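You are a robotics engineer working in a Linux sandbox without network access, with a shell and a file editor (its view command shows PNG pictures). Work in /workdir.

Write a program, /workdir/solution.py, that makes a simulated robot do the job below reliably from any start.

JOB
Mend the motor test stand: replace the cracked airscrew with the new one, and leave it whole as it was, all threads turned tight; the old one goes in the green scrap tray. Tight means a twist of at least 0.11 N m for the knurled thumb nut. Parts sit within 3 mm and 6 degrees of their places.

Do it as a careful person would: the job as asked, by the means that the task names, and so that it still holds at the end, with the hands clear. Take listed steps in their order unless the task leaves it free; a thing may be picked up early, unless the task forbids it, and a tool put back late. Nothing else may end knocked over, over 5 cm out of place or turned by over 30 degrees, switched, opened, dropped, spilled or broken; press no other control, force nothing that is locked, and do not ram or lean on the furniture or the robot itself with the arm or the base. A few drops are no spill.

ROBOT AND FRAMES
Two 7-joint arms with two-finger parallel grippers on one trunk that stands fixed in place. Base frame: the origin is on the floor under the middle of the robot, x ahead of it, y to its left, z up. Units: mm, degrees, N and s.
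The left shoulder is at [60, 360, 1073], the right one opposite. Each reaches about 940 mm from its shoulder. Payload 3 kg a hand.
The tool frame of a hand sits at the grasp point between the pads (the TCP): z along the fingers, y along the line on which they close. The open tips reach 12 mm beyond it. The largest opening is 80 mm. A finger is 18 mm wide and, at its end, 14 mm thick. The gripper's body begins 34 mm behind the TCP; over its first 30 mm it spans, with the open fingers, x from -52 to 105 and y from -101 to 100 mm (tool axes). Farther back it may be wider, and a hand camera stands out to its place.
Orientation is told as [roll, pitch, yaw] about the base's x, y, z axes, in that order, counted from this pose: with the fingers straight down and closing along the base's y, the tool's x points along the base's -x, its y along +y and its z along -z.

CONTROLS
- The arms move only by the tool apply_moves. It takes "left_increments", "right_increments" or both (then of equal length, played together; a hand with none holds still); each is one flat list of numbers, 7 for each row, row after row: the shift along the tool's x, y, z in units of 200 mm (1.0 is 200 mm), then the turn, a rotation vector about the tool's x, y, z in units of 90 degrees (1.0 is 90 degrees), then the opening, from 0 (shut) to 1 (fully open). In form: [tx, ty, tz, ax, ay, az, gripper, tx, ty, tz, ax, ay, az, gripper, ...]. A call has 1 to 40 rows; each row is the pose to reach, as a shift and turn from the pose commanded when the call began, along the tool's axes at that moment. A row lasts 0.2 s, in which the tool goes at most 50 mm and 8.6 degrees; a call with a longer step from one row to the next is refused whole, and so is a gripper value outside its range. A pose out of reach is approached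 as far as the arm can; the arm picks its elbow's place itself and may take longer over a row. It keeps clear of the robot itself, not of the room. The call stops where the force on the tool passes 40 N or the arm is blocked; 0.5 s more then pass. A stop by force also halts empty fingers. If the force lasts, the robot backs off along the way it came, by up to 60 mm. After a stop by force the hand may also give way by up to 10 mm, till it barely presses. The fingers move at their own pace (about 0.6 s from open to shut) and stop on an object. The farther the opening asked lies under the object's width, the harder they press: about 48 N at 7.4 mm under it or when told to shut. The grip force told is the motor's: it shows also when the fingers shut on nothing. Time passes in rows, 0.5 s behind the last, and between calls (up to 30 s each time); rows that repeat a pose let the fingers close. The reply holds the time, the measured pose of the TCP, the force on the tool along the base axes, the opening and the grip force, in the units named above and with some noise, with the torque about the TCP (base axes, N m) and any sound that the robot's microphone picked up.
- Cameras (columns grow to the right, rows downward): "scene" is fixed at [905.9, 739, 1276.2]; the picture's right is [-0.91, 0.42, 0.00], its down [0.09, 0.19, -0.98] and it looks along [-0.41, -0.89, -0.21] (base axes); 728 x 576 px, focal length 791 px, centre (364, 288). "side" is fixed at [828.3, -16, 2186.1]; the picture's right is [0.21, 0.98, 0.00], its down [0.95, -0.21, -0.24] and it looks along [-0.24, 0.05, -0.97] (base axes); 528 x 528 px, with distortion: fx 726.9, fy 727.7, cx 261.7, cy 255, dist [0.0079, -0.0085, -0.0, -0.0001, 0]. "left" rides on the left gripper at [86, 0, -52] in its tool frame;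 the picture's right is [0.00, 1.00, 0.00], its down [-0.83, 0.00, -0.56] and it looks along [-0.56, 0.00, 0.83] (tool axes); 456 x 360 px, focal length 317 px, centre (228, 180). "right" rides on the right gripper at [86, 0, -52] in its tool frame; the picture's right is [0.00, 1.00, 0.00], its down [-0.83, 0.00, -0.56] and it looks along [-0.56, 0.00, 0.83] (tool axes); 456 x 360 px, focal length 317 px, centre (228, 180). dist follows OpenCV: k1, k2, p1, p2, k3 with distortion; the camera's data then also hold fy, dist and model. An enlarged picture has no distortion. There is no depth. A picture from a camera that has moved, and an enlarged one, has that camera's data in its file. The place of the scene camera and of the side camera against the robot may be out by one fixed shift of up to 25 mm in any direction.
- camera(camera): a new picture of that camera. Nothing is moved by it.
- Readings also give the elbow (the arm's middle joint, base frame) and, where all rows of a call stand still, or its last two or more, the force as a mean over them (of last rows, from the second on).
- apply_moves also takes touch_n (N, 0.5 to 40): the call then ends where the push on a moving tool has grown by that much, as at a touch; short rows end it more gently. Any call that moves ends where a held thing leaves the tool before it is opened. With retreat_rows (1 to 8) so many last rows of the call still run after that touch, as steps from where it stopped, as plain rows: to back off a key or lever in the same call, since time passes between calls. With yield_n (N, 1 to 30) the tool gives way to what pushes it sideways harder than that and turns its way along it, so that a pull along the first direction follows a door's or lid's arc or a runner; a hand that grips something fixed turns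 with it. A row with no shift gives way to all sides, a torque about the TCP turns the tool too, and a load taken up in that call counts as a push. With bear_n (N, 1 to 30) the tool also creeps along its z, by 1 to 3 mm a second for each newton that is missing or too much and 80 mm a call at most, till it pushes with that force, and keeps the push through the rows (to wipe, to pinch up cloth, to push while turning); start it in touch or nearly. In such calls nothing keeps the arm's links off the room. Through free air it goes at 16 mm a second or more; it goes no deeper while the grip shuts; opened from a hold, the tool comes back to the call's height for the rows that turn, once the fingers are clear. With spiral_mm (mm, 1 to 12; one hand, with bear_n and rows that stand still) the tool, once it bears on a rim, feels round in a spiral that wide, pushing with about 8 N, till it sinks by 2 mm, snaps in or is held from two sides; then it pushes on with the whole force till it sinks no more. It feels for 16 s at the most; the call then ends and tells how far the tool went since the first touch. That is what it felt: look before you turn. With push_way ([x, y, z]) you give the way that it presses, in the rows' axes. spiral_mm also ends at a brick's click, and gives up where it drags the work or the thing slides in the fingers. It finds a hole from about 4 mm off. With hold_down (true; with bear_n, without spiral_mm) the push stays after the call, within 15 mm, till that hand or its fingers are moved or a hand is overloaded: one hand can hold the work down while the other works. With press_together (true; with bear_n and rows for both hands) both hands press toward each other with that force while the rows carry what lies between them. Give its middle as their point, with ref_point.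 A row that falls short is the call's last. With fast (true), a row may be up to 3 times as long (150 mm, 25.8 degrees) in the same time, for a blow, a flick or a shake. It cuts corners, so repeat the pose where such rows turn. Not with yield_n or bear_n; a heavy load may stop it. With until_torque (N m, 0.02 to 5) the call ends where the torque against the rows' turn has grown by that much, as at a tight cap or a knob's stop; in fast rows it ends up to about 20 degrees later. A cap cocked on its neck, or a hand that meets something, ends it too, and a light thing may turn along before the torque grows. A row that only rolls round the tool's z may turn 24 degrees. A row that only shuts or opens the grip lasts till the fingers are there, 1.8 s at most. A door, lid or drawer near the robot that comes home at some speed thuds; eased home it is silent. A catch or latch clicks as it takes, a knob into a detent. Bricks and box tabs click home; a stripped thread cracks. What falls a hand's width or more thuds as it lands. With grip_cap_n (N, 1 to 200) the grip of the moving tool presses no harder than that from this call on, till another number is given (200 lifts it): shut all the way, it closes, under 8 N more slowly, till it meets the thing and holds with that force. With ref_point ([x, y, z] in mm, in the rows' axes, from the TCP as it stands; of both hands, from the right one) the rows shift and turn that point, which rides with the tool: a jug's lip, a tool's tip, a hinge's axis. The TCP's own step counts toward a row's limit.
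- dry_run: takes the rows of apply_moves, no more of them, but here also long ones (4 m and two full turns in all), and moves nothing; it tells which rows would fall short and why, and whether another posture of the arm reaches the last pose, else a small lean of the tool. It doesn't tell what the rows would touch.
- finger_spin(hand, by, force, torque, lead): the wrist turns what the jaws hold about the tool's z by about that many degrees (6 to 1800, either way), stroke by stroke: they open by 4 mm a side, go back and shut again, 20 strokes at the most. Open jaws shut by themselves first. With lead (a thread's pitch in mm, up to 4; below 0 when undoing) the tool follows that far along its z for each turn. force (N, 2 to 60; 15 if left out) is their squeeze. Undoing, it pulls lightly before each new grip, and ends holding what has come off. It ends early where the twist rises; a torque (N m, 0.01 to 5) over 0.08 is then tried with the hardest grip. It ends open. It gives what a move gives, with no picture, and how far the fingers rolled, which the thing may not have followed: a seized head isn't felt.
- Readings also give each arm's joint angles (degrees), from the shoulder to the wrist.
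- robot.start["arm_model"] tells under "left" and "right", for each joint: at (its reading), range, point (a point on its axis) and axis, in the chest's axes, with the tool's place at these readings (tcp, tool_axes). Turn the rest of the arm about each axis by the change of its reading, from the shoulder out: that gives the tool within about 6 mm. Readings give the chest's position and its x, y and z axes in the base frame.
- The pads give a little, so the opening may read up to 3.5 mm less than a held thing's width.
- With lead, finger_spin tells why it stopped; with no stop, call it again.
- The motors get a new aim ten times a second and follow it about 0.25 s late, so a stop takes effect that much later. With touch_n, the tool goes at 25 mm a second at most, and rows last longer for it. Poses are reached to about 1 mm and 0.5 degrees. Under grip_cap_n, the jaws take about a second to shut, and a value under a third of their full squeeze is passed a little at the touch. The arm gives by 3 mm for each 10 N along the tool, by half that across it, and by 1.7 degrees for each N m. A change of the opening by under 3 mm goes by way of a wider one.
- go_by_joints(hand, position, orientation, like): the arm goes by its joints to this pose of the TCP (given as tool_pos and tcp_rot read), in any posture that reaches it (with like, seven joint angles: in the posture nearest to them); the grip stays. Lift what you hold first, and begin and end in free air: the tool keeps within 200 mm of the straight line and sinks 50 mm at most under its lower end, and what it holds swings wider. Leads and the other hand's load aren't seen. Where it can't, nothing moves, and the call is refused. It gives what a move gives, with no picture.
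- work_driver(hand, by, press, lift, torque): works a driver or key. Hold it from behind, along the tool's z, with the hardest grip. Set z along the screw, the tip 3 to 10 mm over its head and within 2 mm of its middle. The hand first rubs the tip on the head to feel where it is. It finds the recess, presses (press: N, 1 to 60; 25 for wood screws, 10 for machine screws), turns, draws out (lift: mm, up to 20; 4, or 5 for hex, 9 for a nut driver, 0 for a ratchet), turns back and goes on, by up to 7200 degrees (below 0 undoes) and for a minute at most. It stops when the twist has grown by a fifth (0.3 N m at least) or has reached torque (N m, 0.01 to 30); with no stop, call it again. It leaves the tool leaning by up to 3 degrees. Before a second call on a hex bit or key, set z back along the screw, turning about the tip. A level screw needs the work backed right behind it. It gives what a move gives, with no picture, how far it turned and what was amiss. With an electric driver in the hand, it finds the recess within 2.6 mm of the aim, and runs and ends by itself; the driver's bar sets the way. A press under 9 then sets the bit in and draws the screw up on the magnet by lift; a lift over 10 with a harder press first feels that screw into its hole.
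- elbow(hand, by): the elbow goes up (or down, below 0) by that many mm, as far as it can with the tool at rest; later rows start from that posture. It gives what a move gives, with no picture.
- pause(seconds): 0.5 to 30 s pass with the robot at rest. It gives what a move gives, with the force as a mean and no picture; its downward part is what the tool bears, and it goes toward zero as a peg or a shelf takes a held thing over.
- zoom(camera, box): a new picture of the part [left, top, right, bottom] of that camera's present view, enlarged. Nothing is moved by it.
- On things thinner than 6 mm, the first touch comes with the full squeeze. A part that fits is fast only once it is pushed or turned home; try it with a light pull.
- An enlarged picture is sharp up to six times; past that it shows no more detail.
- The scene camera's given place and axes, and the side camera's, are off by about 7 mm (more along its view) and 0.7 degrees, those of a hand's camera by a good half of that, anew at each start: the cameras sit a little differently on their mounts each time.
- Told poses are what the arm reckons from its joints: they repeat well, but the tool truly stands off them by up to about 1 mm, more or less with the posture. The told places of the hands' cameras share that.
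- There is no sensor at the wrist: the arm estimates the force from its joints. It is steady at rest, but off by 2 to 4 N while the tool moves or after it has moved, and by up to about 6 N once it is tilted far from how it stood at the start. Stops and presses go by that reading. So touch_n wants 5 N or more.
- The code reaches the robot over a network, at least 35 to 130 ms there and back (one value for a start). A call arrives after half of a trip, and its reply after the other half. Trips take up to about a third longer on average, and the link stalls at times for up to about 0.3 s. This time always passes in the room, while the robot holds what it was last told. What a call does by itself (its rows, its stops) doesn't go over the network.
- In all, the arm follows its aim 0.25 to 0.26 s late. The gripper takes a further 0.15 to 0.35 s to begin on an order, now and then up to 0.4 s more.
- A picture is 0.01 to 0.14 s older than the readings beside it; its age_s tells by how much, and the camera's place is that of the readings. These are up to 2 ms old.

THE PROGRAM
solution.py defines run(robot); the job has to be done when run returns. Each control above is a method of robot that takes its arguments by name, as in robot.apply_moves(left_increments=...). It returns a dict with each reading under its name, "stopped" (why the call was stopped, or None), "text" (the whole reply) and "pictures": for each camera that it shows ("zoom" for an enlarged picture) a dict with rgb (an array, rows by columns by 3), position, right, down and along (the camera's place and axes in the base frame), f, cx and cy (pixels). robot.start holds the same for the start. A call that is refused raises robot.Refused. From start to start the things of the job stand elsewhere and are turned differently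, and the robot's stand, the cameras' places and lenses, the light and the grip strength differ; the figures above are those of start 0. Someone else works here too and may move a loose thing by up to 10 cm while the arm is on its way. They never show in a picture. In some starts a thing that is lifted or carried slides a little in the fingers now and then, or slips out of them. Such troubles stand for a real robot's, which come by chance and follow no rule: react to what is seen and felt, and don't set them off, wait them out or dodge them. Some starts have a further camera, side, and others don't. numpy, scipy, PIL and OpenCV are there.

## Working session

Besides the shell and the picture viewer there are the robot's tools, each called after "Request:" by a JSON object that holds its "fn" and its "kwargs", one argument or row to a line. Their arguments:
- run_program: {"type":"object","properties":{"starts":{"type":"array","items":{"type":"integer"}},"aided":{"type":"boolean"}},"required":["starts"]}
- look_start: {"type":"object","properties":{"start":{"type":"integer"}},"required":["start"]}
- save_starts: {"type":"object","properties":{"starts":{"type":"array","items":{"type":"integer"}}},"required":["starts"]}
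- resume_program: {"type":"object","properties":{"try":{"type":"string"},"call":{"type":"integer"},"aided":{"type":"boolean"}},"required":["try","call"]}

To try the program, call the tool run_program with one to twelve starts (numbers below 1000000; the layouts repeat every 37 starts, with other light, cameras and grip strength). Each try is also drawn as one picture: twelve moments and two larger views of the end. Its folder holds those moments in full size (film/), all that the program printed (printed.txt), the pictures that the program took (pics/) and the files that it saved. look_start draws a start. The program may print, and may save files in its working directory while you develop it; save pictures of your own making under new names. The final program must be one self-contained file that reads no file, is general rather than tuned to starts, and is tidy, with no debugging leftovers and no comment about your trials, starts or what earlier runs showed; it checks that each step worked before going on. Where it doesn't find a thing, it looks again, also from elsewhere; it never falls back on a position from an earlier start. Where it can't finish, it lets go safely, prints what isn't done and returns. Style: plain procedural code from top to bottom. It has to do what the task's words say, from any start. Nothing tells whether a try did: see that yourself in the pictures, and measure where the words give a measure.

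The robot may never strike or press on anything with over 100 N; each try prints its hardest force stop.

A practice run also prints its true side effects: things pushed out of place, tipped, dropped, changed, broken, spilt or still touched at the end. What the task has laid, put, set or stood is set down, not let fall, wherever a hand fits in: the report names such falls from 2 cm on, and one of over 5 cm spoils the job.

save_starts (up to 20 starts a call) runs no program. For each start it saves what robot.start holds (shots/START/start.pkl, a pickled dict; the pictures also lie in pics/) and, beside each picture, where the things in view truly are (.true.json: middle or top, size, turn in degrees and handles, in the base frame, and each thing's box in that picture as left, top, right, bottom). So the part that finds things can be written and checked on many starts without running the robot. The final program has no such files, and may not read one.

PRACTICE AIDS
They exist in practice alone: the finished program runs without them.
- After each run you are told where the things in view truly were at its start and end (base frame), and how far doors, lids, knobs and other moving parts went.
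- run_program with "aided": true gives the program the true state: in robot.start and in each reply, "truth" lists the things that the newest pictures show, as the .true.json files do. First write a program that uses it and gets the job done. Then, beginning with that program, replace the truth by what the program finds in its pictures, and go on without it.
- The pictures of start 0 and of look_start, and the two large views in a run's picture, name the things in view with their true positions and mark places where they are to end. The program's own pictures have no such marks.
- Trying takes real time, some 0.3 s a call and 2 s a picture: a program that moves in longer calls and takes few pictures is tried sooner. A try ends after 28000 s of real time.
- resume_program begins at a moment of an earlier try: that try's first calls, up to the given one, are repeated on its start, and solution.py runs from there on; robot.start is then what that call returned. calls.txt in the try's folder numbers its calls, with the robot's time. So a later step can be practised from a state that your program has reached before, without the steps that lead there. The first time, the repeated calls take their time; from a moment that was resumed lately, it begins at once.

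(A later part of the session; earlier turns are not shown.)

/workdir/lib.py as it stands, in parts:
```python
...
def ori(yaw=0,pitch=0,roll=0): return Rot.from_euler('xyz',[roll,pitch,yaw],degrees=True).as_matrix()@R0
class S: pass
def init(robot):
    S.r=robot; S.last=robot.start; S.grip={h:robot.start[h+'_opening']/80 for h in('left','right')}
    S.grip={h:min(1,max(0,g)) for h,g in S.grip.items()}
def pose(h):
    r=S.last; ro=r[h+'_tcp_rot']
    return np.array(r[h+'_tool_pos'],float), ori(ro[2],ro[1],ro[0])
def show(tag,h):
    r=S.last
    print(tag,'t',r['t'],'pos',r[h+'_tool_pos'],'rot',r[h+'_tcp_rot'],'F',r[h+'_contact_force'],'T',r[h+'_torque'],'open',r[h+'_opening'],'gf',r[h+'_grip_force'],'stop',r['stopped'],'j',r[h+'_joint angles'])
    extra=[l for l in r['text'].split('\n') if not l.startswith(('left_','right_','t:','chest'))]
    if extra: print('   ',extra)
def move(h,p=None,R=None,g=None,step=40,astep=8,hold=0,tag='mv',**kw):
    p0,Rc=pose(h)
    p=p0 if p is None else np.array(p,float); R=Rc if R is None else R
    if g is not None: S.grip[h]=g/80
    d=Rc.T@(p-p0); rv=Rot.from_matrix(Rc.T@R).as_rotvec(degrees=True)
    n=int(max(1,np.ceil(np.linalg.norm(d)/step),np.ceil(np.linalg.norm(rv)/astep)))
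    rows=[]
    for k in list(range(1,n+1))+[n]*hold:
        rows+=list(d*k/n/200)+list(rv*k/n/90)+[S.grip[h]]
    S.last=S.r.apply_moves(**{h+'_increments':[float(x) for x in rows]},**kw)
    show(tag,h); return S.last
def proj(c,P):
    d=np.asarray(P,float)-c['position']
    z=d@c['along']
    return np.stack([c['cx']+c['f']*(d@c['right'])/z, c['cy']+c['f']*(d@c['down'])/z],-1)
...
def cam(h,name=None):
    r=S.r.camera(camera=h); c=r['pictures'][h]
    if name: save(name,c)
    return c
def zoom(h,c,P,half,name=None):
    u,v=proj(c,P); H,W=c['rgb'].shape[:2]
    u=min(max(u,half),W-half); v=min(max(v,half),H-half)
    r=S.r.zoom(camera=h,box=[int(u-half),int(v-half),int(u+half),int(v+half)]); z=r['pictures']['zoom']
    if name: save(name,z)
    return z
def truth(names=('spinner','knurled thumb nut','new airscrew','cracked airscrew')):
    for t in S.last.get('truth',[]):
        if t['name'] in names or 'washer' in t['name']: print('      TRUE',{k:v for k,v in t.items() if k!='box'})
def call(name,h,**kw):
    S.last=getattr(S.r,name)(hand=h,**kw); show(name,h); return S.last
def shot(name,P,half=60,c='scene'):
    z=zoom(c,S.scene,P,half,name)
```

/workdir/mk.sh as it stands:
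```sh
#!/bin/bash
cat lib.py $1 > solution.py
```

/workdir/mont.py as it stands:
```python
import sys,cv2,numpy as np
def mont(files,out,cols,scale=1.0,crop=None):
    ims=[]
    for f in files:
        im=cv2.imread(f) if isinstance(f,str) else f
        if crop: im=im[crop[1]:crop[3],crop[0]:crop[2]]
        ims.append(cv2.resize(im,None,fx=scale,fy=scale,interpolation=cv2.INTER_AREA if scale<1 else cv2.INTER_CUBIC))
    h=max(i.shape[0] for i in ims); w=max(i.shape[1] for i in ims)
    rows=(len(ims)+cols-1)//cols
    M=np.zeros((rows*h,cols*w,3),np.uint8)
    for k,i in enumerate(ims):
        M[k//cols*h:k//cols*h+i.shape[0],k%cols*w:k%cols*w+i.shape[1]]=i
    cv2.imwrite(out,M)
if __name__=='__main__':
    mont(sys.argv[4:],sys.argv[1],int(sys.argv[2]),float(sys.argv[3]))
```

```bash
cd /workdir; sed -i "s/if not l.startswith(('left_','right_','t:','chest'))/if not l.startswith(('left_','right_','t:','chest','left joints','right joints'))/" lib.py; R=runs/004_start0; grep -E "^mv|'spinner" $R/printed.txt | cut -c1-150; python3 mont.py v/m.png 3 1.1 $R/a.png $R/b.png $R/c.png $R/s2.png $R/d.png $R/zd.png
```

```text
mv t 2.0 pos [609.8, 154.8, 1060.5] rot [0.1, 0.0, 0.1] F [-0.2, -2.1, 0.6] T [0.23, -0.07, -0.01] open 49.9 gf 0.1 stop None j [10.5, 7.4, 10.4, 111.
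mv t 3.4 pos [609.5, 155.0, 993.4] rot [0.0, 0.0, 0.0] F [-0.7, -2.6, 1.8] T [0.53, 0.03, 0.08] open 49.9 gf 0.1 stop None j [10.7, 11.4, 10.1, 115.9,
mv t 6.0 pos [609.5, 154.9, 993.4] rot [0.0, 0.0, 0.1] F [-0.6, -2.7, 1.4] T [0.48, 0.01, 0.1] open 27.4 gf 23.3 stop None j [10.7, 11.5, 10.1, 115.9,
mv t 7.4 pos [609.5, 154.9, 993.4] rot [0.0, 0.0, 0.1] F [-0.4, -2.5, -4.4] T [0.45, 0.03, 0.11] open 27.4 gf 23.4 stop None j [10.7, 11.4, 10.1, 115.
      TRUE {'name': 'spinner', 'centre': [610.0, 155.0, 998.0], 'size': [28.0, 27.0, 37.0], 'yaw': -90.0, 'tilt': 0, 'foot_top_z': [979.0, 1016.0]}
mv t 9.0 pos [610.2, 154.8, 999.3] rot [0.0, 0.0, 0.1] F [-1.0, -1.3, 1.0] T [0.39, 0.03, 0.0] open 27.4 gf 23.3 stop None j [10.7, 11.1, 10.2, 115.4,
      TRUE {'name': 'spinner', 'centre': [611.0, 155.0, 1003.0], 'size': [28.0, 27.0, 37.0], 'yaw': -90.0, 'tilt': 0, 'foot_top_z': [985.0, 1022.0]}
mv t 10.3 pos [609.3, 155.2, 999.2] rot [0.0, 0.0, 0.1] F [-0.6, -1.6, 0.8] T [0.37, 0.08, 0.11] open 27.4 gf 22.8 stop None j [10.7, 11.0, 10.2, 115.
      TRUE {'name': 'spinner', 'centre': [610.0, 155.0, 1003.0], 'size': [28.0, 27.0, 37.0], 'yaw': -90.0, 'tilt': 0, 'foot_top_z': [985.0, 1022.0]}
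mv t 11.9 pos [610.2, 155.0, 1001.5] rot [0.0, 0.0, 0.1] F [-1.3, -1.8, -0.3] T [0.33, 0.05, 0.09] open 27.4 gf 22.8 stop None j [10.7, 10.9, 10.2, 11
      TRUE {'name': 'spinner', 'centre': [611.0, 155.0, 1006.0], 'size': [28.0, 27.0, 37.0], 'yaw': -90.0, 'tilt': 0, 'foot_top_z': [987.0, 1024.0]}
mv t 13.4 pos [609.1, 155.4, 1003.9] rot [0.0, 0.0, 0.1] F [-2.1, -2.1, 0.4] T [0.34, -0.11, 0.0] open 27.4 gf 22.7 stop None j [10.7, 10.6, 10.2, 115
      TRUE {'name': 'spinner', 'centre': [610.0, 155.0, 1008.0], 'size': [28.0, 27.0, 37.0], 'yaw': -90.0, 'tilt': 0, 'foot_top_z': [990.0, 1027.0]}
mv t 14.8 pos [609.3, 154.2, 1005.5] rot [0.0, 0.0, 0.1] F [-0.9, -1.9, 0.3] T [0.31, 0.0, 0.02] open 27.4 gf 23.5 stop None j [10.7, 10.6, 10.2, 115.
      TRUE {'name': 'spinner', 'centre': [610.0, 154.0, 1009.0], 'size': [28.0, 27.0, 37.0], 'yaw': -90.0, 'tilt': 0, 'foot_top_z': [991.0, 1028.0]}
mv t 16.4 pos [609.6, 155.1, 1007.3] rot [0.0, 0.0, 0.1] F [-0.1, -1.3, 0.3] T [0.22, 0.04, 0.01] open 27.4 gf 23.6 stop None j [10.7, 10.4, 10.2, 115
      TRUE {'name': 'spinner', 'centre': [610.0, 155.0, 1012.0], 'size': [28.0, 27.0, 37.0], 'yaw': -90.0, 'tilt': 0, 'foot_top_z': [993.0, 1030.0]}
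mv t 17.9 pos [609.5, 155.2, 1009.7] rot [0.0, 0.0, 0.1] F [0.0, -2.1, 0.2] T [0.28, 0.08, 0.0] open 27.4 gf 23.1 stop None j [10.7, 10.3, 10.2, 114.9
      TRUE {'name': 'spinner', 'centre': [610.0, 155.0, 1014.0], 'size': [28.0, 27.0, 37.0], 'yaw': -90.0, 'tilt': 0, 'foot_top_z': [995.0, 1032.0]}
mv t 20.9 pos [609.3, 155.1, 1053.0] rot [0.0, 0.0, 0.0] F [-1.5, -0.8, 0.0] T [0.14, -0.19, 0.08] open 27.4 gf 23.3 stop None j [10.6, 7.6, 10.3, 111
      TRUE {'name': 'spinner', 'centre': [610.0, 155.0, 1057.0], 'size': [28.0, 27.0, 37.0], 'yaw': -90.0, 'tilt': 0, 'foot_top_z': [1039.0, 1076.0]}
mv t 22.3 pos [610.2, 254.8, 1099.9] rot [-0.1, 0.0, 0.1] F [0.7, -2.3, 0.6] T [0.38, 0.02, -0.03] open 27.4 gf 23.1 stop None j [5.0, 0.9, 5.8, 113.0
mv t 24.9 pos [539.4, 145.4, 1030.0] rot [-0.1, -29.8, -0.2] F [0.3, -0.3, 0.8] T [-0.09, 0.11, -0.17] open 79.9 gf 0.1 stop None j [38.2, 20.7, 13.2,
```

View /workdir/v/m.png

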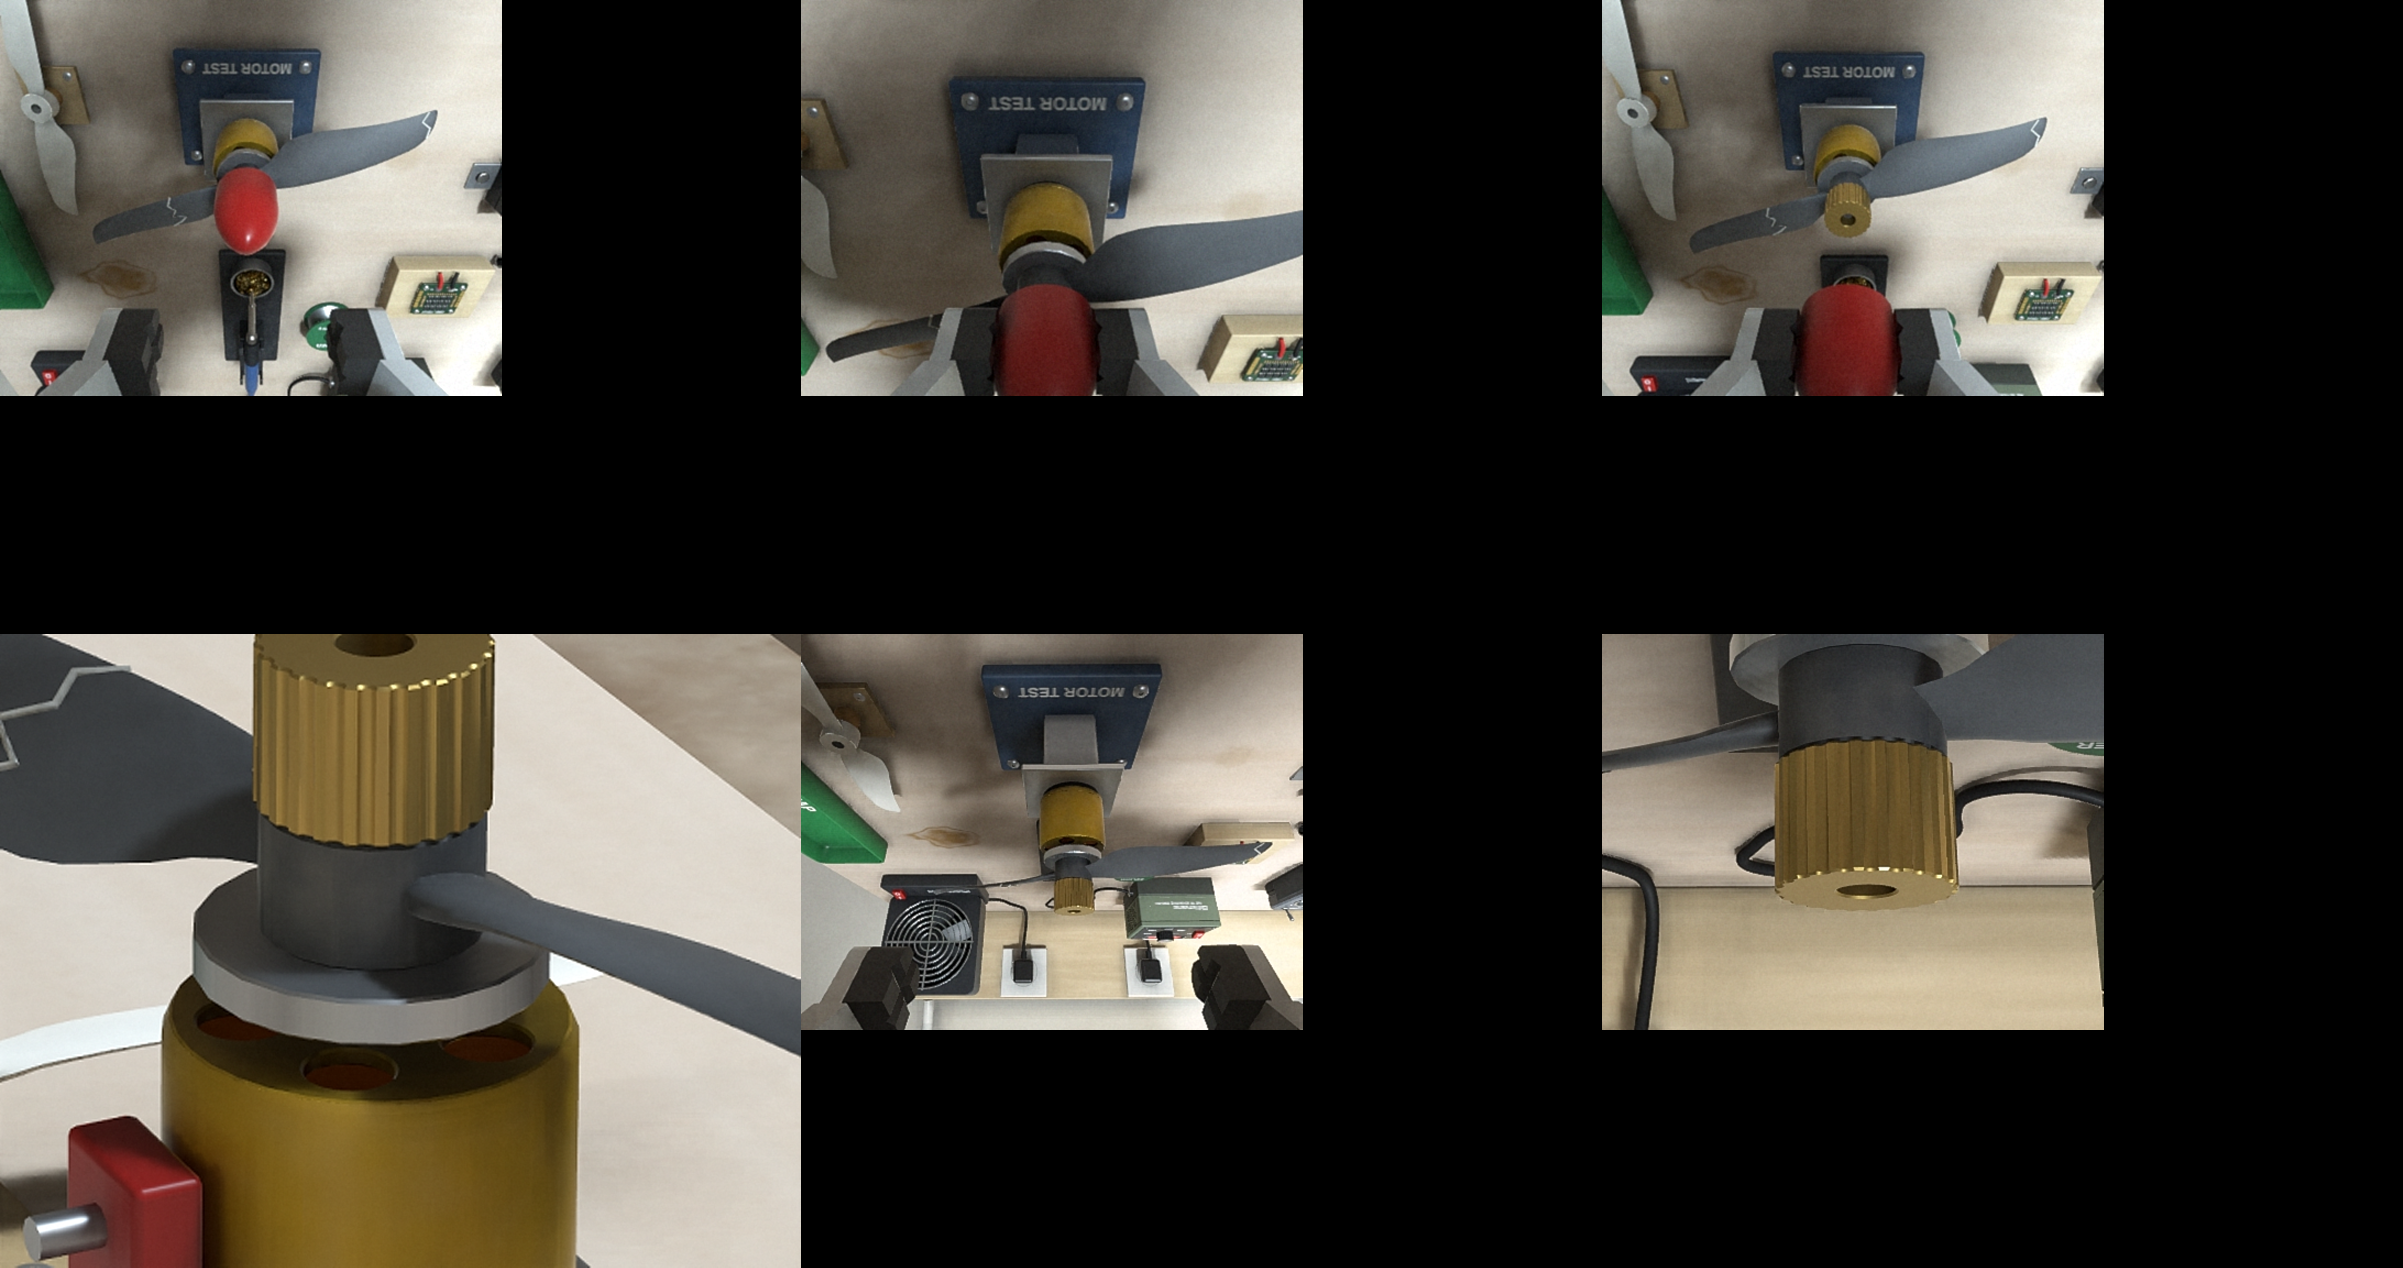

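```bash
cd /workdir; cat > omap.py <<'E'
import pickle,json,glob,numpy as np,cv2
from lib import proj
from mont import mont
ims=[]
for i in (4,8):
    s=pickle.load(open(f'shots/{i}/start.pkl','rb'))
    T={}
    for f in glob.glob(f'shots/{i}/pics/*.true.json'):
        for t in json.load(open(f))['things']: T[t['name']]=t
    X,Y,_=T['spinner']['centre']
    c=s['pictures']['side']
    xs=np.arange(350,-200,-1.)/1; ys=np.arange(400,-400,-1.)
    P=np.stack(np.broadcast_arrays(X+xs[:,None],Y+ys[None,:],868.),-1)
    uv=proj(c,P).astype(np.float32)
    im=cv2.remap(np.ascontiguousarray(c['rgb'][:,:,::-1]),uv[...,0],uv[...,1],cv2.INTER_CUBIC)
    im=cv2.resize(im,None,fx=1.4,fy=1.4)
    for x in range(-200,351,50):
        cv2.line(im,(0,int((350-x)*1.4)),(2000,int((350-x)*1.4)),(255,255,0),1); cv2.putText(im,str(x),(0,int((350-x)*1.4)),0,.4,(0,0,255))
    for y in range(-400,401,50):
        cv2.line(im,(int((400-y)*1.4),0),(int((400-y)*1.4),2000),(255,255,0),1); cv2.putText(im,str(y),(int((400-y)*1.4),12),0,.4,(0,0,255))
    ims.append(im)
mont(ims,'v/m.png',1)
E
python3 omap.py
```

```text
(no output)
```

View /workdir/v/m.png

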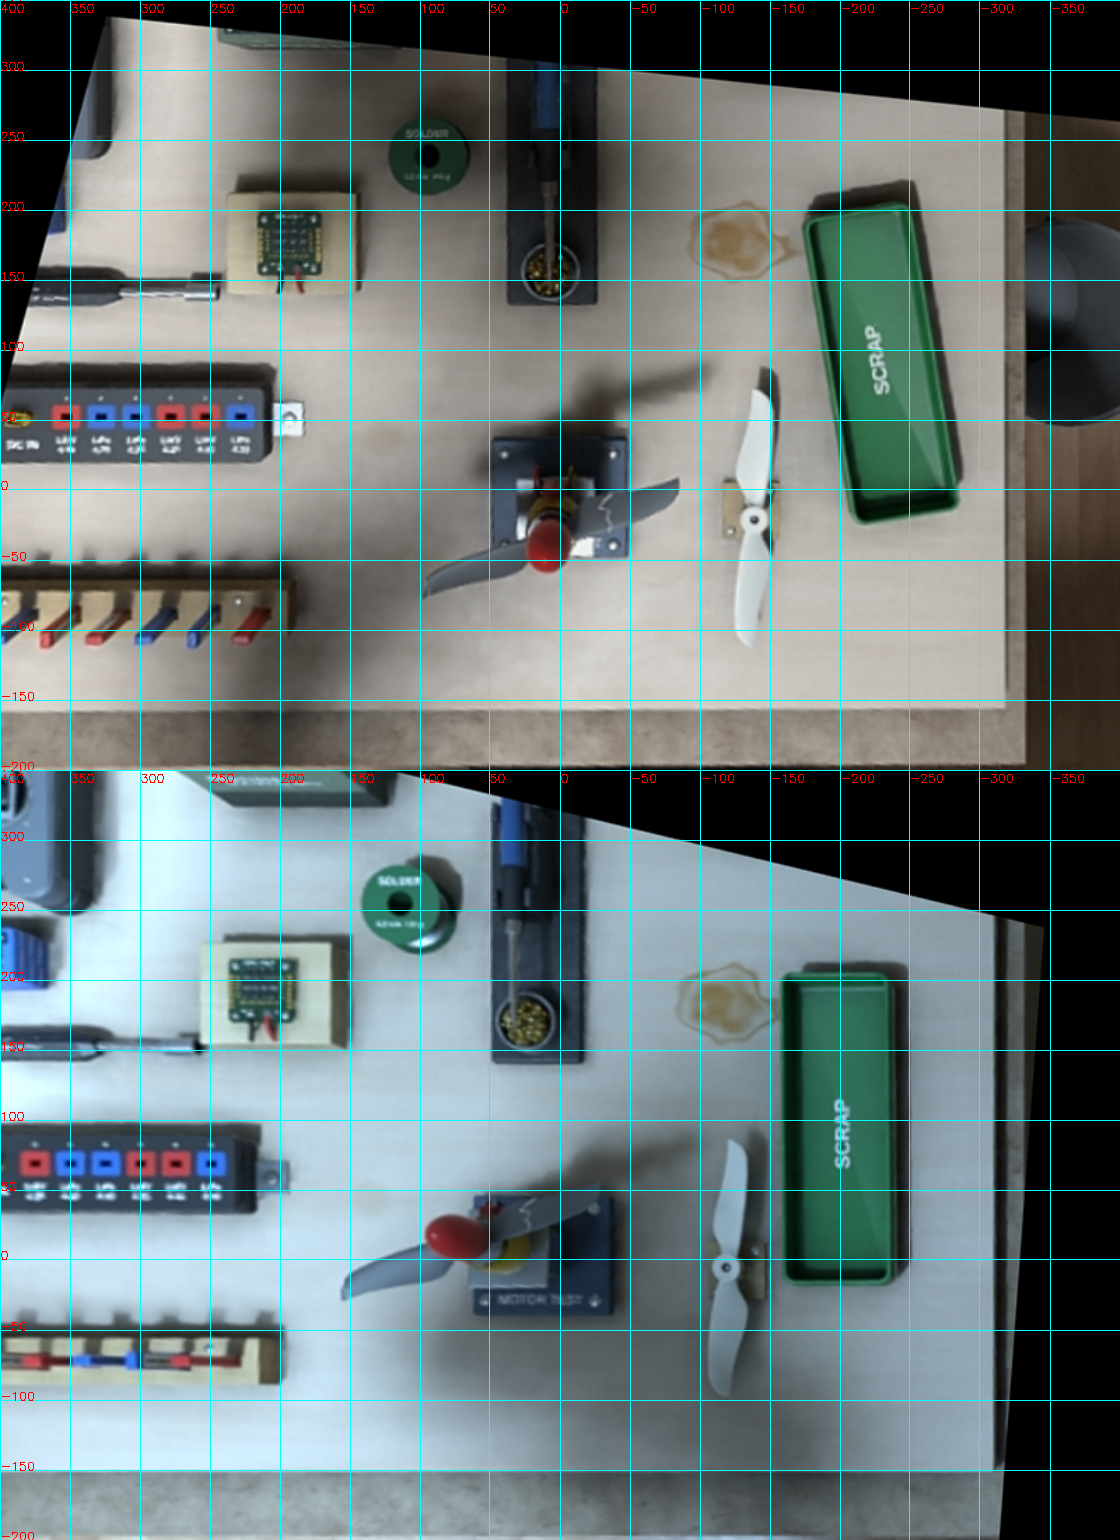

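```bash
cd /workdir; python3 - <<'E'
s=open('lib.py').read()
s=s.replace("""    S.grip={h:min(1,max(0,g)) for h,g in S.grip.items()}
""","""    S.grip={h:min(1,max(0,g)) for h,g in S.grip.items()}
    for h in S.grip:
        if robot.start[h+'_grip_force']>3: S.grip[h]=0
    S.cmd={h:pose(h) for h in S.grip}
""")
s=s.replace("    p0,Rc=pose(h)\n","    p0,Rc=S.cmd[h]\n")
s=s.replace("    show(tag,h); return S.last\ndef proj","    S.cmd[h]=pose(h) if (S.last['stopped'] or 'bear_n' in kw or 'yield_n' in kw) else (p,R)\n    show(tag,h); return S.last\ndef proj")
s=s.replace("show(name,h); return S.last","show(name,h); S.cmd[h]=pose(h); return S.last")
s=s.replace(",'j',r[h+'_joint angles']","")
s=s.replace("print('      TRUE',{k:v for k,v in t.items() if k!='box'})","print('      TRUE',t['name'],t['centre'],t['yaw'],t['tilt'])")
open('lib.py','w').write(s)
E
cat > e3.py <<'E'
def run(robot):
    init(robot); S.scene=robot.start['pictures']['scene']
    X,Y=610,155; h='left'
    move(h,[X,Y,1060],ori(0,0),g=50)
    move(h,[X,Y,994],ori(0,0),g=50,hold=2)
    move(h,g=0,hold=3,grip_cap_n=25)
    move(h,[X,Y,1040],step=8)
    move(h,[X+95,Y+110,1040],ori(-125))
    move(h,[X+95,Y+110,895])
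    move(h,[X+95,Y+110,878],touch_n=5,step=3); truth()
    shot('s1',[X+50,Y+50,930],100)
    move(h,g=50,hold=2)
    move(h,[X+95,Y+110,1040]); cam(h,'a')
    move(h,[X,Y,1040],ori(0),g=40); truth()
    move(h,[X,Y,991],hold=2,grip_cap_n=200)
    shot('s2',[X,Y,985],40)
    call('finger_spin',h,by=-360,force=30,lead=-1.0,torque=0.4); cam(h,'b'); print(S.last['text']); 
    S.last=robot.camera(camera='scene'); truth()
    for k in range(3):
        call('finger_spin',h,by=-720,force=15,lead=-1.0)
        shot('s3_%d'%k,[X,Y,985],40)
        S.last=robot.camera(camera='scene'); truth()
        if S.last['left_grip_force']>3: break
E
./mk.sh e3.py
```

```text
(no output)
```

Request:
{"fn": "run_program", "kwargs": {
  "starts": [0],
  "aided": true
}}

```text
start 0: the program crashed; ended at 120 s after 20 calls; force stops 0; side effects: none; picture: runs/005_start0/film.png
truly, at the start (base frame, mm): new airscrew middle [600.0, 20.0, 890.0], turned 0.0 degrees; spinner middle [610.0, 155.0, 998.0], turned -90.0 degrees; cracked airscrew middle [610.0, 155.0, 971.0], turned -65.0 degrees; green scrap tray top [697.0, -78.0, 872.0], turned -90.0 degrees; scrap tray middle [697.0, -78.0, 880.0], turned -90.0 degrees; speed controller board middle [790.0, 340.0, 882.0], turned -90.0 degrees; brass wool ball middle [770.0, 160.0, 888.0], turned -90.0 degrees
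truly, at the end (base frame, mm): new airscrew middle [600.0, 20.0, 890.0], turned 0.0 degrees; knurled thumb nut middle [610.0, 155.0, 987.0], turned -107.0 degrees; spinner middle [704.0, 264.0, 886.0], turned 145.0 degrees; cracked airscrew middle [610.0, 155.0, 971.0], turned -65.0 degrees; green scrap tray top [697.0, -78.0, 872.0], turned -90.0 degrees; brass wool ball middle [770.0, 160.0, 888.0], turned -90.0 degrees; soldering iron stand middle [835.0, 160.0, 889.0], turned -90.0 degrees; scrap tray middle [697.0, -78.0, 880.0], turned -90.0 degrees; soldering iron middle [849.0, 160.0, 907.0], turned -90.0 degrees; solder reel middle [850.0, 245.0, 880.0], turned -90.0 degrees; speed controller board middle [790.0, 340.0, 882.0], turned -90.0 degrees; temperature dial middle [961.0, 306.0, 948.0], turned to 0.0 degrees (shut 0.0, open 240.0); nut driver middle [755.0, 470.0, 877.0], turned 180.0 degrees; fume fan switch middle [925.0, -75.0, 892.0], turned to -12.0 degrees (shut -12.0, open 12.0); fan rotor middle [969.0, -30.0, 956.0], turned to 0.0 degrees (shut 0.0, open 360.0); soldering station switch middle [961.0, 354.0, 944.0], turned to -12.0 degrees (shut -12.0, open 12.0)
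truly, parts that move: temperature dial turns from 0 (shut) to 240 (open) degrees: 0 at the start, 0 to 0 on the way, 0 at the end; fan rotor turns from 0 (shut) to 360 (open) degrees: 0 at the start, 0 to 0 on the way, 0 at the end; soldering station switch turns from -12 (shut) to 12 (open) degrees: -12 at the start, -12 to -12 on the way, -12 at the end; fume fan switch turns from -12 (shut) to 12 (open) degrees: -12 at the start, -12 to -12 on the way, -12 at the end; pitch stick turns from 0 (shut) to 27 (open) degrees: -0 at the start, -0 to -0 on the way, -0 at the end; roll gimbal turns from 0 (shut) to 25 (open) degrees: 0 at the start, 0 to 0 on the way, 0 at the end
-0.3, -1.6, 1.6] T [0.18, -0.04, 0.05] open 50.4 gf 0.1 stop None
mv t 21.7 pos [611.2, 155.3, 1040.3] rot [0.0, 0.1, 0.2] F [0.2, -2.6, -1.2] T [0.34, 0.04, 0.09] open 40.3 gf 0.2 stop None
      TRUE new airscrew [600.0, 20.0, 890.0] 0.0 0
      TRUE knurled thumb nut [610.0, 155.0, 984.0] -90.0 0
      TRUE spinner [704.0, 264.0, 886.0] 145.0 0
      TRUE cracked airscrew [610.0, 155.0, 971.0] -65.0 0
mv t 23.1 pos [610.4, 155.1, 990.7] rot [0.0, 0.1, 0.1] F [1.4, -0.9, 1.3] T [0.17, 0.26, 0.14] open 40.3 gf 0.0 stop None
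finger_spin t 57.6 pos [609.9, 155.0, 992.2] rot [0.0, 0.0, 0.4] F [-1.2, -1.4, -0.1] T [0.17, -0.06, 0.01] open 30.7 gf 0.1 stop None
    ['fingers rolled: -360.0', 'strokes: 3']
t: 57.6
left_tool_pos: [609.9, 155.0, 992.2]
left_tcp_rot: [0.0, 0.0, 0.4]
left_contact_force: [-1.2, -1.4, -0.1]
left_mean force: [-1.17, -1.3, 0.4]
left_torque: [0.17, -0.06, 0.01]
left_opening: 30.7
left_grip_force: 0.1
left_joint angles: [11.7, 11.6, 9.1, 115.9, -2.2, 52.7, 22.4]
left_elbow: [197.8, 318.0, 1366.1]
right_tool_pos: [606.1, -162.9, 1218.2]
right_tcp_rot: [0.0, 0.0, 0.0]
right_contact_force: [-1.6, -0.4, 0.4]
right_mean force: [-1.61, -0.37, 0.18]
right_torque: [-0.01, -0.02, -0.25]
right_opening: 79.9
right_grip_force: 0.1
right_joint angles: [14.9, 3.5, 5.1, 92.5, -0.3, 84.0, 20.1]
right_elbow: [155.9, -327.0, 1382.9]
chest position: [-0.1, -0.0, 1073.1]
chest axes: [[1.0, 0.0, 0.0], [0.0, 1.0, 0.0], [0.0, 0.0, 1.0]]
fingers rolled: -360.0
strokes: 3
      TRUE new airscrew [600.0, 20.0, 890.0] 0.0 0
      TRUE knurled thumb nut [610.0, 155.0, 985.0] -108.0 0
      TRUE spinner [704.0, 264.0, 886.0] 145.0 0
      TRUE cracked airscrew [610.0, 155.0, 971.0] -65.0 0
finger_spin t 119.3 pos [610.2, 155.1, 994.9] rot [0.0, 0.0, 1.9] F [-1.3, -2.1, 0.4] T [0.25, -0.08, 0.09] open 30.7 gf 0.1 stop None
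    ['fingers rolled: -720.0', 'strokes: 5']
      TRUE new airscrew [600.0, 20.0, 890.0] 0.0 0
      TRUE knurled thumb nut [610.0, 155.0, 987.0] -107.0 0
      TRUE spinner [704.0, 264.0, 886.0] 145.0 0
      TRUE cracked airscrew [610.0, 155.0, 971.0] -65.0 0
Traceback (most recent call last):
  File "solution.py", line 77, in run
    if S.last['left_grip_force']>3: break
       ~~~~~~^^^^^^^^^^^^^^^^^^^
KeyError: 'left_grip_force'
```

```bash
cd /workdir; cat runs/005_start0/calls.txt; head -20 runs/005_start0/printed.txt | cut -c1-200; cat >> lib.py <<'E'
def tr(c='scene'):
    l=S.last; S.last=S.r.camera(camera=c); truth(); S.last=l
E
cat > e4.py <<'E'
def run(robot):
    init(robot); S.scene=robot.camera(camera='scene')['pictures']['scene']
    X,Y=610,155; h='left'
    for k in range(4):
        call('finger_spin',h,by=-720,force=15,lead=-1.0)
        shot('s3_%d'%k,[X,Y,985],40)
        tr()
        if S.last['left_grip_force']>3: break
    S.grip[h]=0
    cam(h,'a')
    p,R=pose(h)
    move(h,p+[0,0,20],step=4)
    shot('s4',[X,Y,990],40)
    move(h,[X,Y,1050],ori(0)); c=cam(h,'b'); zoom(h,c,[X,Y,980],40,'zb'); zoom(h,c,[X,Y,1040],70,'zb2')
    tr(h)
    move(h,[X-20,Y+200,1100],ori(0)); 
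    move('right',[X-70,Y-10,1030],ori(0,-30))
    c=cam('right','d'); zoom('right',c,[X,Y,980],40,'zd')
E
./mk.sh e4.py
```

```text
1 2.0 s apply_moves
2 3.3 s apply_moves
3 5.9 s apply_moves
4 7.7 s apply_moves
5 11.6 s apply_moves
6 12.9 s apply_moves
7 14.7 s apply_moves
8 14.7 s zoom
9 16.4 s apply_moves
10 17.7 s apply_moves
11 17.8 s camera
12 21.7 s apply_moves
13 23.1 s apply_moves
14 23.2 s zoom
15 57.6 s finger_spin
16 57.7 s camera
17 57.8 s camera
18 119.3 s finger_spin
19 119.4 s zoom
20 119.5 s camera
mv t 2.0 pos [609.6, 154.9, 1060.7] rot [0.0, 0.0, 0.0] F [-0.1, -2.4, 0.2] T [0.24, -0.05, -0.01] open 49.9 gf 0.1 stop None
mv t 3.3 pos [609.7, 154.6, 994.5] rot [0.0, 0.0, 0.0] F [-0.2, -2.3, 1.2] T [0.52, 0.02, 0.1] open 49.9 gf 0.0 stop None
mv t 5.9 pos [609.7, 155.0, 994.6] rot [0.0, 0.0, 0.1] F [-0.2, -2.1, 1.3] T [0.53, -0.01, 0.12] open 27.4 gf 23.2 stop None
mv t 7.7 pos [609.5, 155.1, 1040.0] rot [0.0, 0.0, 0.0] F [0.0, -0.6, 0.4] T [0.18, 0.04, 0.1] open 27.4 gf 22.7 stop None
    ['heard: pop']
mv t 11.6 pos [704.8, 265.3, 1040.2] rot [0.3, 0.2, -124.6] F [-0.5, -0.7, 0.1] T [0.07, 0.01, 0.07] open 27.4 gf 22.9 stop None
mv t 12.9 pos [704.8, 264.9, 895.2] rot [0.2, 0.0, -125.1] F [-0.2, -1.8, 1.8] T [0.22, -0.04, -0.12] open 27.4 gf 22.7 stop None
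mv t 14.7 pos [704.8, 264.7, 883.1] rot [0.1, 0.0, -125.1] F [-0.2, -0.6, 0.8] T [0.16, -0.01, 0.06] open 27.4 gf 23.3 stop stopped in row 6 (left hand): the force on the tool changed by as much as wa
    ["stopped in row 6 (left hand): the force on the tool changed by as much as was asked; the commanded pose now lies on the row's line, as far along as the tool got"]
      TRUE new airscrew [600.0, 20.0, 890.0] 0.0 0
      TRUE spinner [704.0, 264.0, 887.0] 145.0 0
      TRUE cracked airscrew [610.0, 155.0, 971.0] -65.0 0
mv t 16.4 pos [704.8, 264.8, 883.1] rot [0.1, 0.0, -125.1] F [-0.2, -0.4, 0.6] T [0.14, -0.02, 0.04] open 50.4 gf 0.0 stop None
mv t 17.7 pos [705.0, 265.3, 1040.2] rot [0.1, 0.0, -125.1] F [-0.3, -1.6, 1.6] T [0.18, -0.04, 0.05] open 50.4 gf 0.1 stop None
mv t 21.7 pos [611.2, 155.3, 1040.3] rot [0.0, 0.1, 0.2] F [0.2, -2.6, -1.2] T [0.34, 0.04, 0.09] open 40.3 gf 0.2 stop None
      TRUE new airscrew [600.0, 20.0, 890.0] 0.0 0
      TRUE knurled thumb nut [610.0, 155.0, 984.0] -90.0 0
      TRUE spinner [704.0, 264.0, 886.0] 145.0 0
      TRUE cracked airscrew [610.0, 155.0, 971.0] -65.0 0
mv t 23.1 pos [610.4, 155.1, 990.7] rot [0.0, 0.1, 0.1] F [1.4, -0.9, 1.3] T [0.17, 0.26, 0.14] open 40.3 gf 0.0 stop None
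```

Request:
{"fn": "resume_program", "kwargs": {
  "try": "runs/005_start0",
  "call": 18,
  "aided": true
}}

```text
start 0: the program ran to its end; ended at 224 s after 19 calls; force stops 0; side effects: test nut is still touched; picture: runs/006_start0/film.png
truly, at the start (base frame, mm): new airscrew middle [600.0, 20.0, 890.0], turned 0.0 degrees; spinner middle [610.0, 155.0, 998.0], turned -90.0 degrees; cracked airscrew middle [610.0, 155.0, 971.0], turned -65.0 degrees; green scrap tray top [697.0, -78.0, 872.0], turned -90.0 degrees; scrap tray middle [697.0, -78.0, 880.0], turned -90.0 degrees; speed controller board middle [790.0, 340.0, 882.0], turned -90.0 degrees; brass wool ball middle [770.0, 160.0, 888.0], turned -90.0 degrees
truly, at the end (base frame, mm): new airscrew middle [600.0, 20.0, 890.0], turned 0.0 degrees; knurled thumb nut middle [591.0, 354.0, 1091.0], turned -108.0 degrees; spinner middle [704.0, 264.0, 886.0], turned 145.0 degrees; cracked airscrew middle [610.0, 155.0, 971.0], turned -65.0 degrees; green scrap tray top [697.0, -78.0, 872.0], turned -90.0 degrees; brass wool ball middle [770.0, 160.0, 888.0], turned -90.0 degrees; speed controller board middle [790.0, 340.0, 882.0], turned -90.0 degrees; nut driver middle [755.0, 470.0, 877.0], turned 180.0 degrees; scrap tray middle [697.0, -78.0, 880.0], turned -90.0 degrees; soldering iron stand middle [835.0, 160.0, 889.0], turned -90.0 degrees; soldering iron middle [849.0, 160.0, 907.0], turned -90.0 degrees; solder reel middle [850.0, 245.0, 880.0], turned -90.0 degrees; soldering station switch middle [961.0, 354.0, 944.0], turned to -12.0 degrees (shut -12.0, open 12.0); temperature dial middle [961.0, 306.0, 948.0], turned to 0.0 degrees (shut 0.0,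 open 240.0); beeper switch middle [951.0, 488.0, 920.0], turned to -22.0 degrees (shut -22.0, open 22.0); radio transmitter middle [924.0, 550.0, 888.0], turned -90.0 degrees
truly, parts that move: temperature dial turns from 0 (shut) to 240 (open) degrees: 0 at the start, 0 to 0 on the way, 0 at the end; fan rotor turns from 0 (shut) to 360 (open) degrees: 0 at the start, 0 to 0 on the way, 0 at the end; soldering station switch turns from -12 (shut) to 12 (open) degrees: -12 at the start, -12 to -12 on the way, -12 at the end; fume fan switch turns from -12 (shut) to 12 (open) degrees: -12 at the start, -12 to -12 on the way, -12 at the end; pitch stick turns from 0 (shut) to 27 (open) degrees: -0 at the start, -0 to -0 on the way, -0 at the end; roll gimbal turns from 0 (shut) to 25 (open) degrees: 0 at the start, 0 to 0 on the way, 0 at the end; beeper switch turns from -22 (shut) to 22 (open) degrees: -22 at the start, -22 to -22 on the way, -22 at the end
finger_spin t 180.7 pos [609.9, 155.1, 998.0] rot [0.0, 0.6, 2.8] F [0.5, -0.7, 1.3] T [0.28, 0.11, 0.04] open 29.8 gf 0.0 stop None
    ['fingers rolled: -720.0', 'strokes: 5']
      TRUE new airscrew [600.0, 20.0, 890.0] 0.0 0
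      TRUE knurled thumb nut [610.0, 155.0, 989.0] -105.0 0
      TRUE spinner [704.0, 264.0, 886.0] 145.0 0
      TRUE cracked airscrew [610.0, 155.0, 971.0] -65.0 0
finger_spin t 213.4 pos [609.8, 154.9, 1003.8] rot [0.1, 0.3, 73.6] F [-0.3, -1.4, 0.1] T [0.25, 0.04, 0.07] open 18.7 gf 14.1 stop it has come off its thread and is still held
    ['fingers rolled: -430.0', 'strokes: 3', 'stopped: it has come off its thread and is still held']
      TRUE new airscrew [600.0, 20.0, 890.0] 0.0 0
      TRUE knurled thumb nut [610.0, 155.0, 995.0] -35.0 0
      TRUE spinner [704.0, 264.0, 886.0] 145.0 0
      TRUE cracked airscrew [610.0, 155.0, 971.0] -65.0 0
mv t 215.2 pos [610.1, 154.9, 1024.3] rot [0.2, 0.3, 73.6] F [0.4, -1.4, -0.8] T [0.21, 0.11, 0.12] open 18.5 gf 42.3 stop None
mv t 217.9 pos [610.3, 155.3, 1050.8] rot [-0.2, 0.0, 0.5] F [1.3, -1.6, 0.3] T [0.19, 0.16, 0.11] open 18.5 gf 42.0 stop None
      TRUE new airscrew [600.0, 20.0, 890.0] 0.0 0
      TRUE knurled thumb nut [611.0, 155.0, 1042.0] -108.0 1
      TRUE spinner [704.0, 264.0, 886.0] 145.0 0
      TRUE cracked airscrew [610.0, 155.0, 971.0] -65.0 0
mv t 220.7 pos [590.3, 353.5, 1100.3] rot [-0.2, 0.1, 0.1] F [0.3, -0.8, 0.7] T [0.22, 0.11, 0.06] open 18.5 gf 41.9 stop None
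mv t 223.3 pos [539.4, 145.5, 1029.9] rot [0.1, -29.8, 0.1] F [-0.7, -1.7, 1.2] T [0.02, 0.01, -0.1] open 79.9 gf 0.1 stop None
```

```bash
cd /workdir; R=runs/006_start0; ls $R; cat $R/calls.txt; python3 mont.py v/m.png 3 1.1 $R/a.png $R/b.png $R/zb.png $R/zb2.png $R/d.png $R/zd.png;  python3 mont.py v/m2.png 3 0.7 $R/s3_0.png $R/s3_1.png $R/s4.png
```

```text
a.pkl
a.png
b.pkl
b.png
calls.txt
d.pkl
d.png
film
film.png
pics
printed.txt
s3_0.pkl
s3_0.png
s3_1.pkl
s3_1.png
s4.pkl
s4.png
solution.py
zb.pkl
zb.png
zb2.pkl
zb2.png
zd.pkl
zd.png
1 2.0 s apply_moves
2 3.3 s apply_moves
3 5.9 s apply_moves
4 7.7 s apply_moves
5 11.6 s apply_moves
6 12.9 s apply_moves
7 14.7 s apply_moves
8 14.7 s zoom
9 16.4 s apply_moves
10 17.7 s apply_moves
11 17.8 s camera
12 21.7 s apply_moves
13 23.1 s apply_moves
14 23.2 s zoom
15 57.6 s finger_spin
16 57.7 s camera
17 57.8 s camera
18 119.3 s finger_spin
19 119.4 s camera
20 180.7 s finger_spin
21 180.8 s zoom
22 180.9 s camera
23 213.4 s finger_spin
24 213.5 s zoom
25 213.6 s camera
26 213.7 s camera
27 215.2 s apply_moves
28 215.3 s zoom
29 217.9 s apply_moves
30 217.9 s camera
31 218.0 s zoom
32 218.1 s zoom
33 218.2 s camera
34 220.7 s apply_moves
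35 223.3 s apply_moves
36 223.4 s camera
37 223.5 s zoom
```

View /workdir/v/m.png

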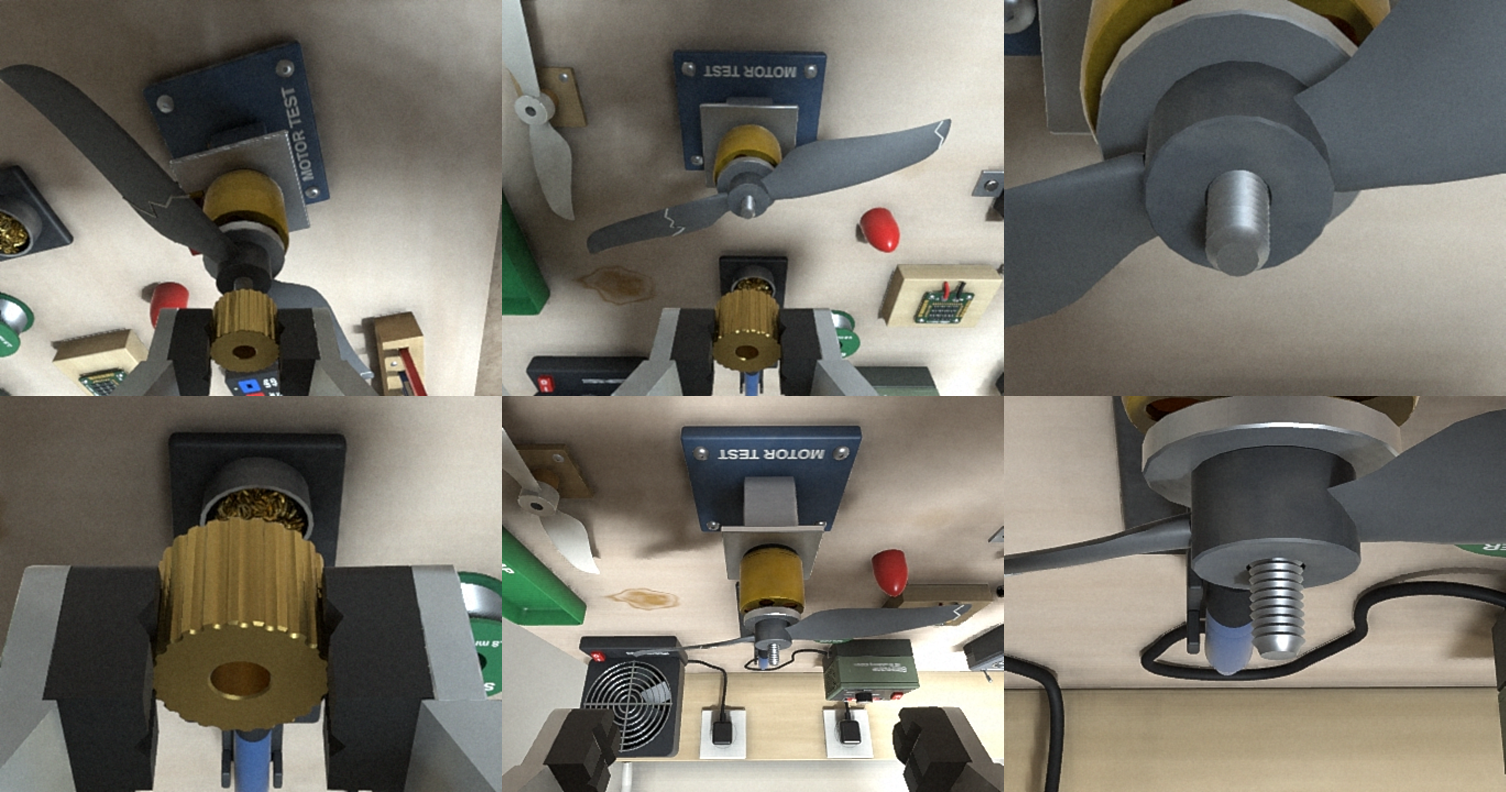

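View /workdir/v/m2.png

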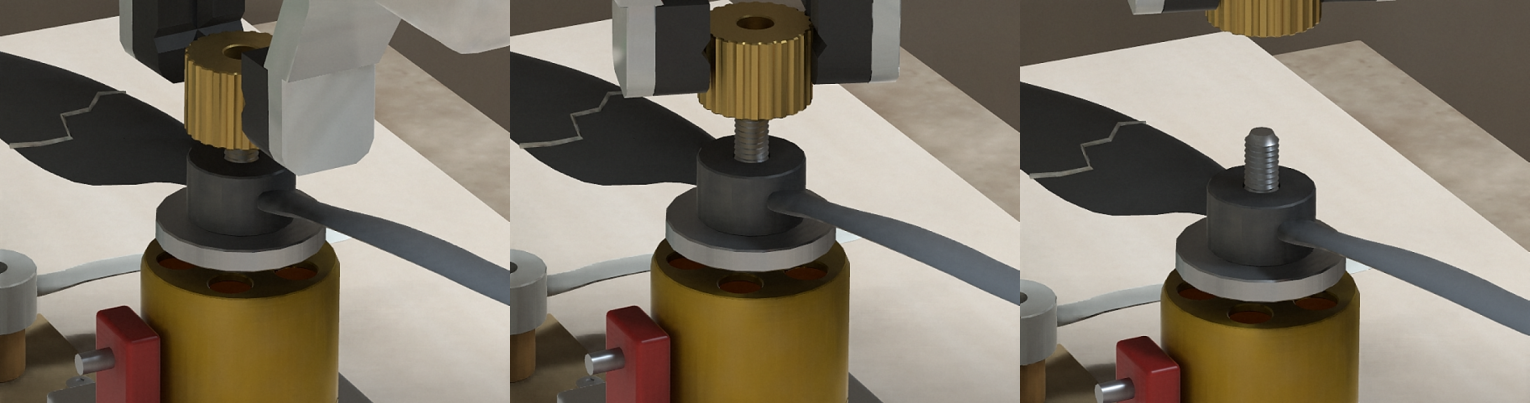

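```bash
cd /workdir; cat > e5.py <<'E'
def run(robot):
    init(robot); S.scene=robot.camera(camera='scene')['pictures']['scene']
    X,Y=610,155; h='left'
    move(h,[X-60,Y+280,1150],ori(0))
    h='right'
    move(h,[X,Y,1040],ori(-65),g=40)
    c=cam(h,'a'); zoom(h,c,[X,Y,980],40,'za')
    move(h,[X,Y,980],hold=2,step=15)
    move(h,g=0,hold=3,grip_cap_n=40); cam(h,'b')
    move(h,[X,Y,1010],step=4); tr(h)
    c=cam(h,'c'); zoom(h,c,[X,Y,1000],70,'zc')
    move(h,[697,-78,1010],ori(0))
    move(h,[697,-78,900],ori(0),step=25); cam(h,'d')
    move(h,[697,-78,880],touch_n=5,step=3); tr(h)
    shot('s1',[697,-78,890],100)
    move(h,g=30,hold=2); tr(h)
    move(h,[697,-78,980],ori(0),step=25); cam(h,'e'); tr(h)
    move(h,[600,20,960],g=40)
    move(h,[600,20,899],hold=2,step=15)
    move(h,g=0,hold=3,grip_cap_n=40); tr(h)
    move(h,[600,20,925],step=4); tr(h)
    shot('s2',[600,20,890],40)
    move(h,[600,20,1030],step=25);
    move(h,[X,Y,1030],ori(-65),hold=2);  tr(h)
    c=cam(h,'f'); zoom(h,c,[X,Y,1020],70,'zf')
    move(h,[X,Y,1005],hold=2); 
    shot('s3',[X,Y,985],40)
    move(h,[X,Y,977],touch_n=6,step=2); tr(h)
    shot('s4',[X,Y,985],40)
E
./mk.sh e5.py
```

```text
(no output)
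```

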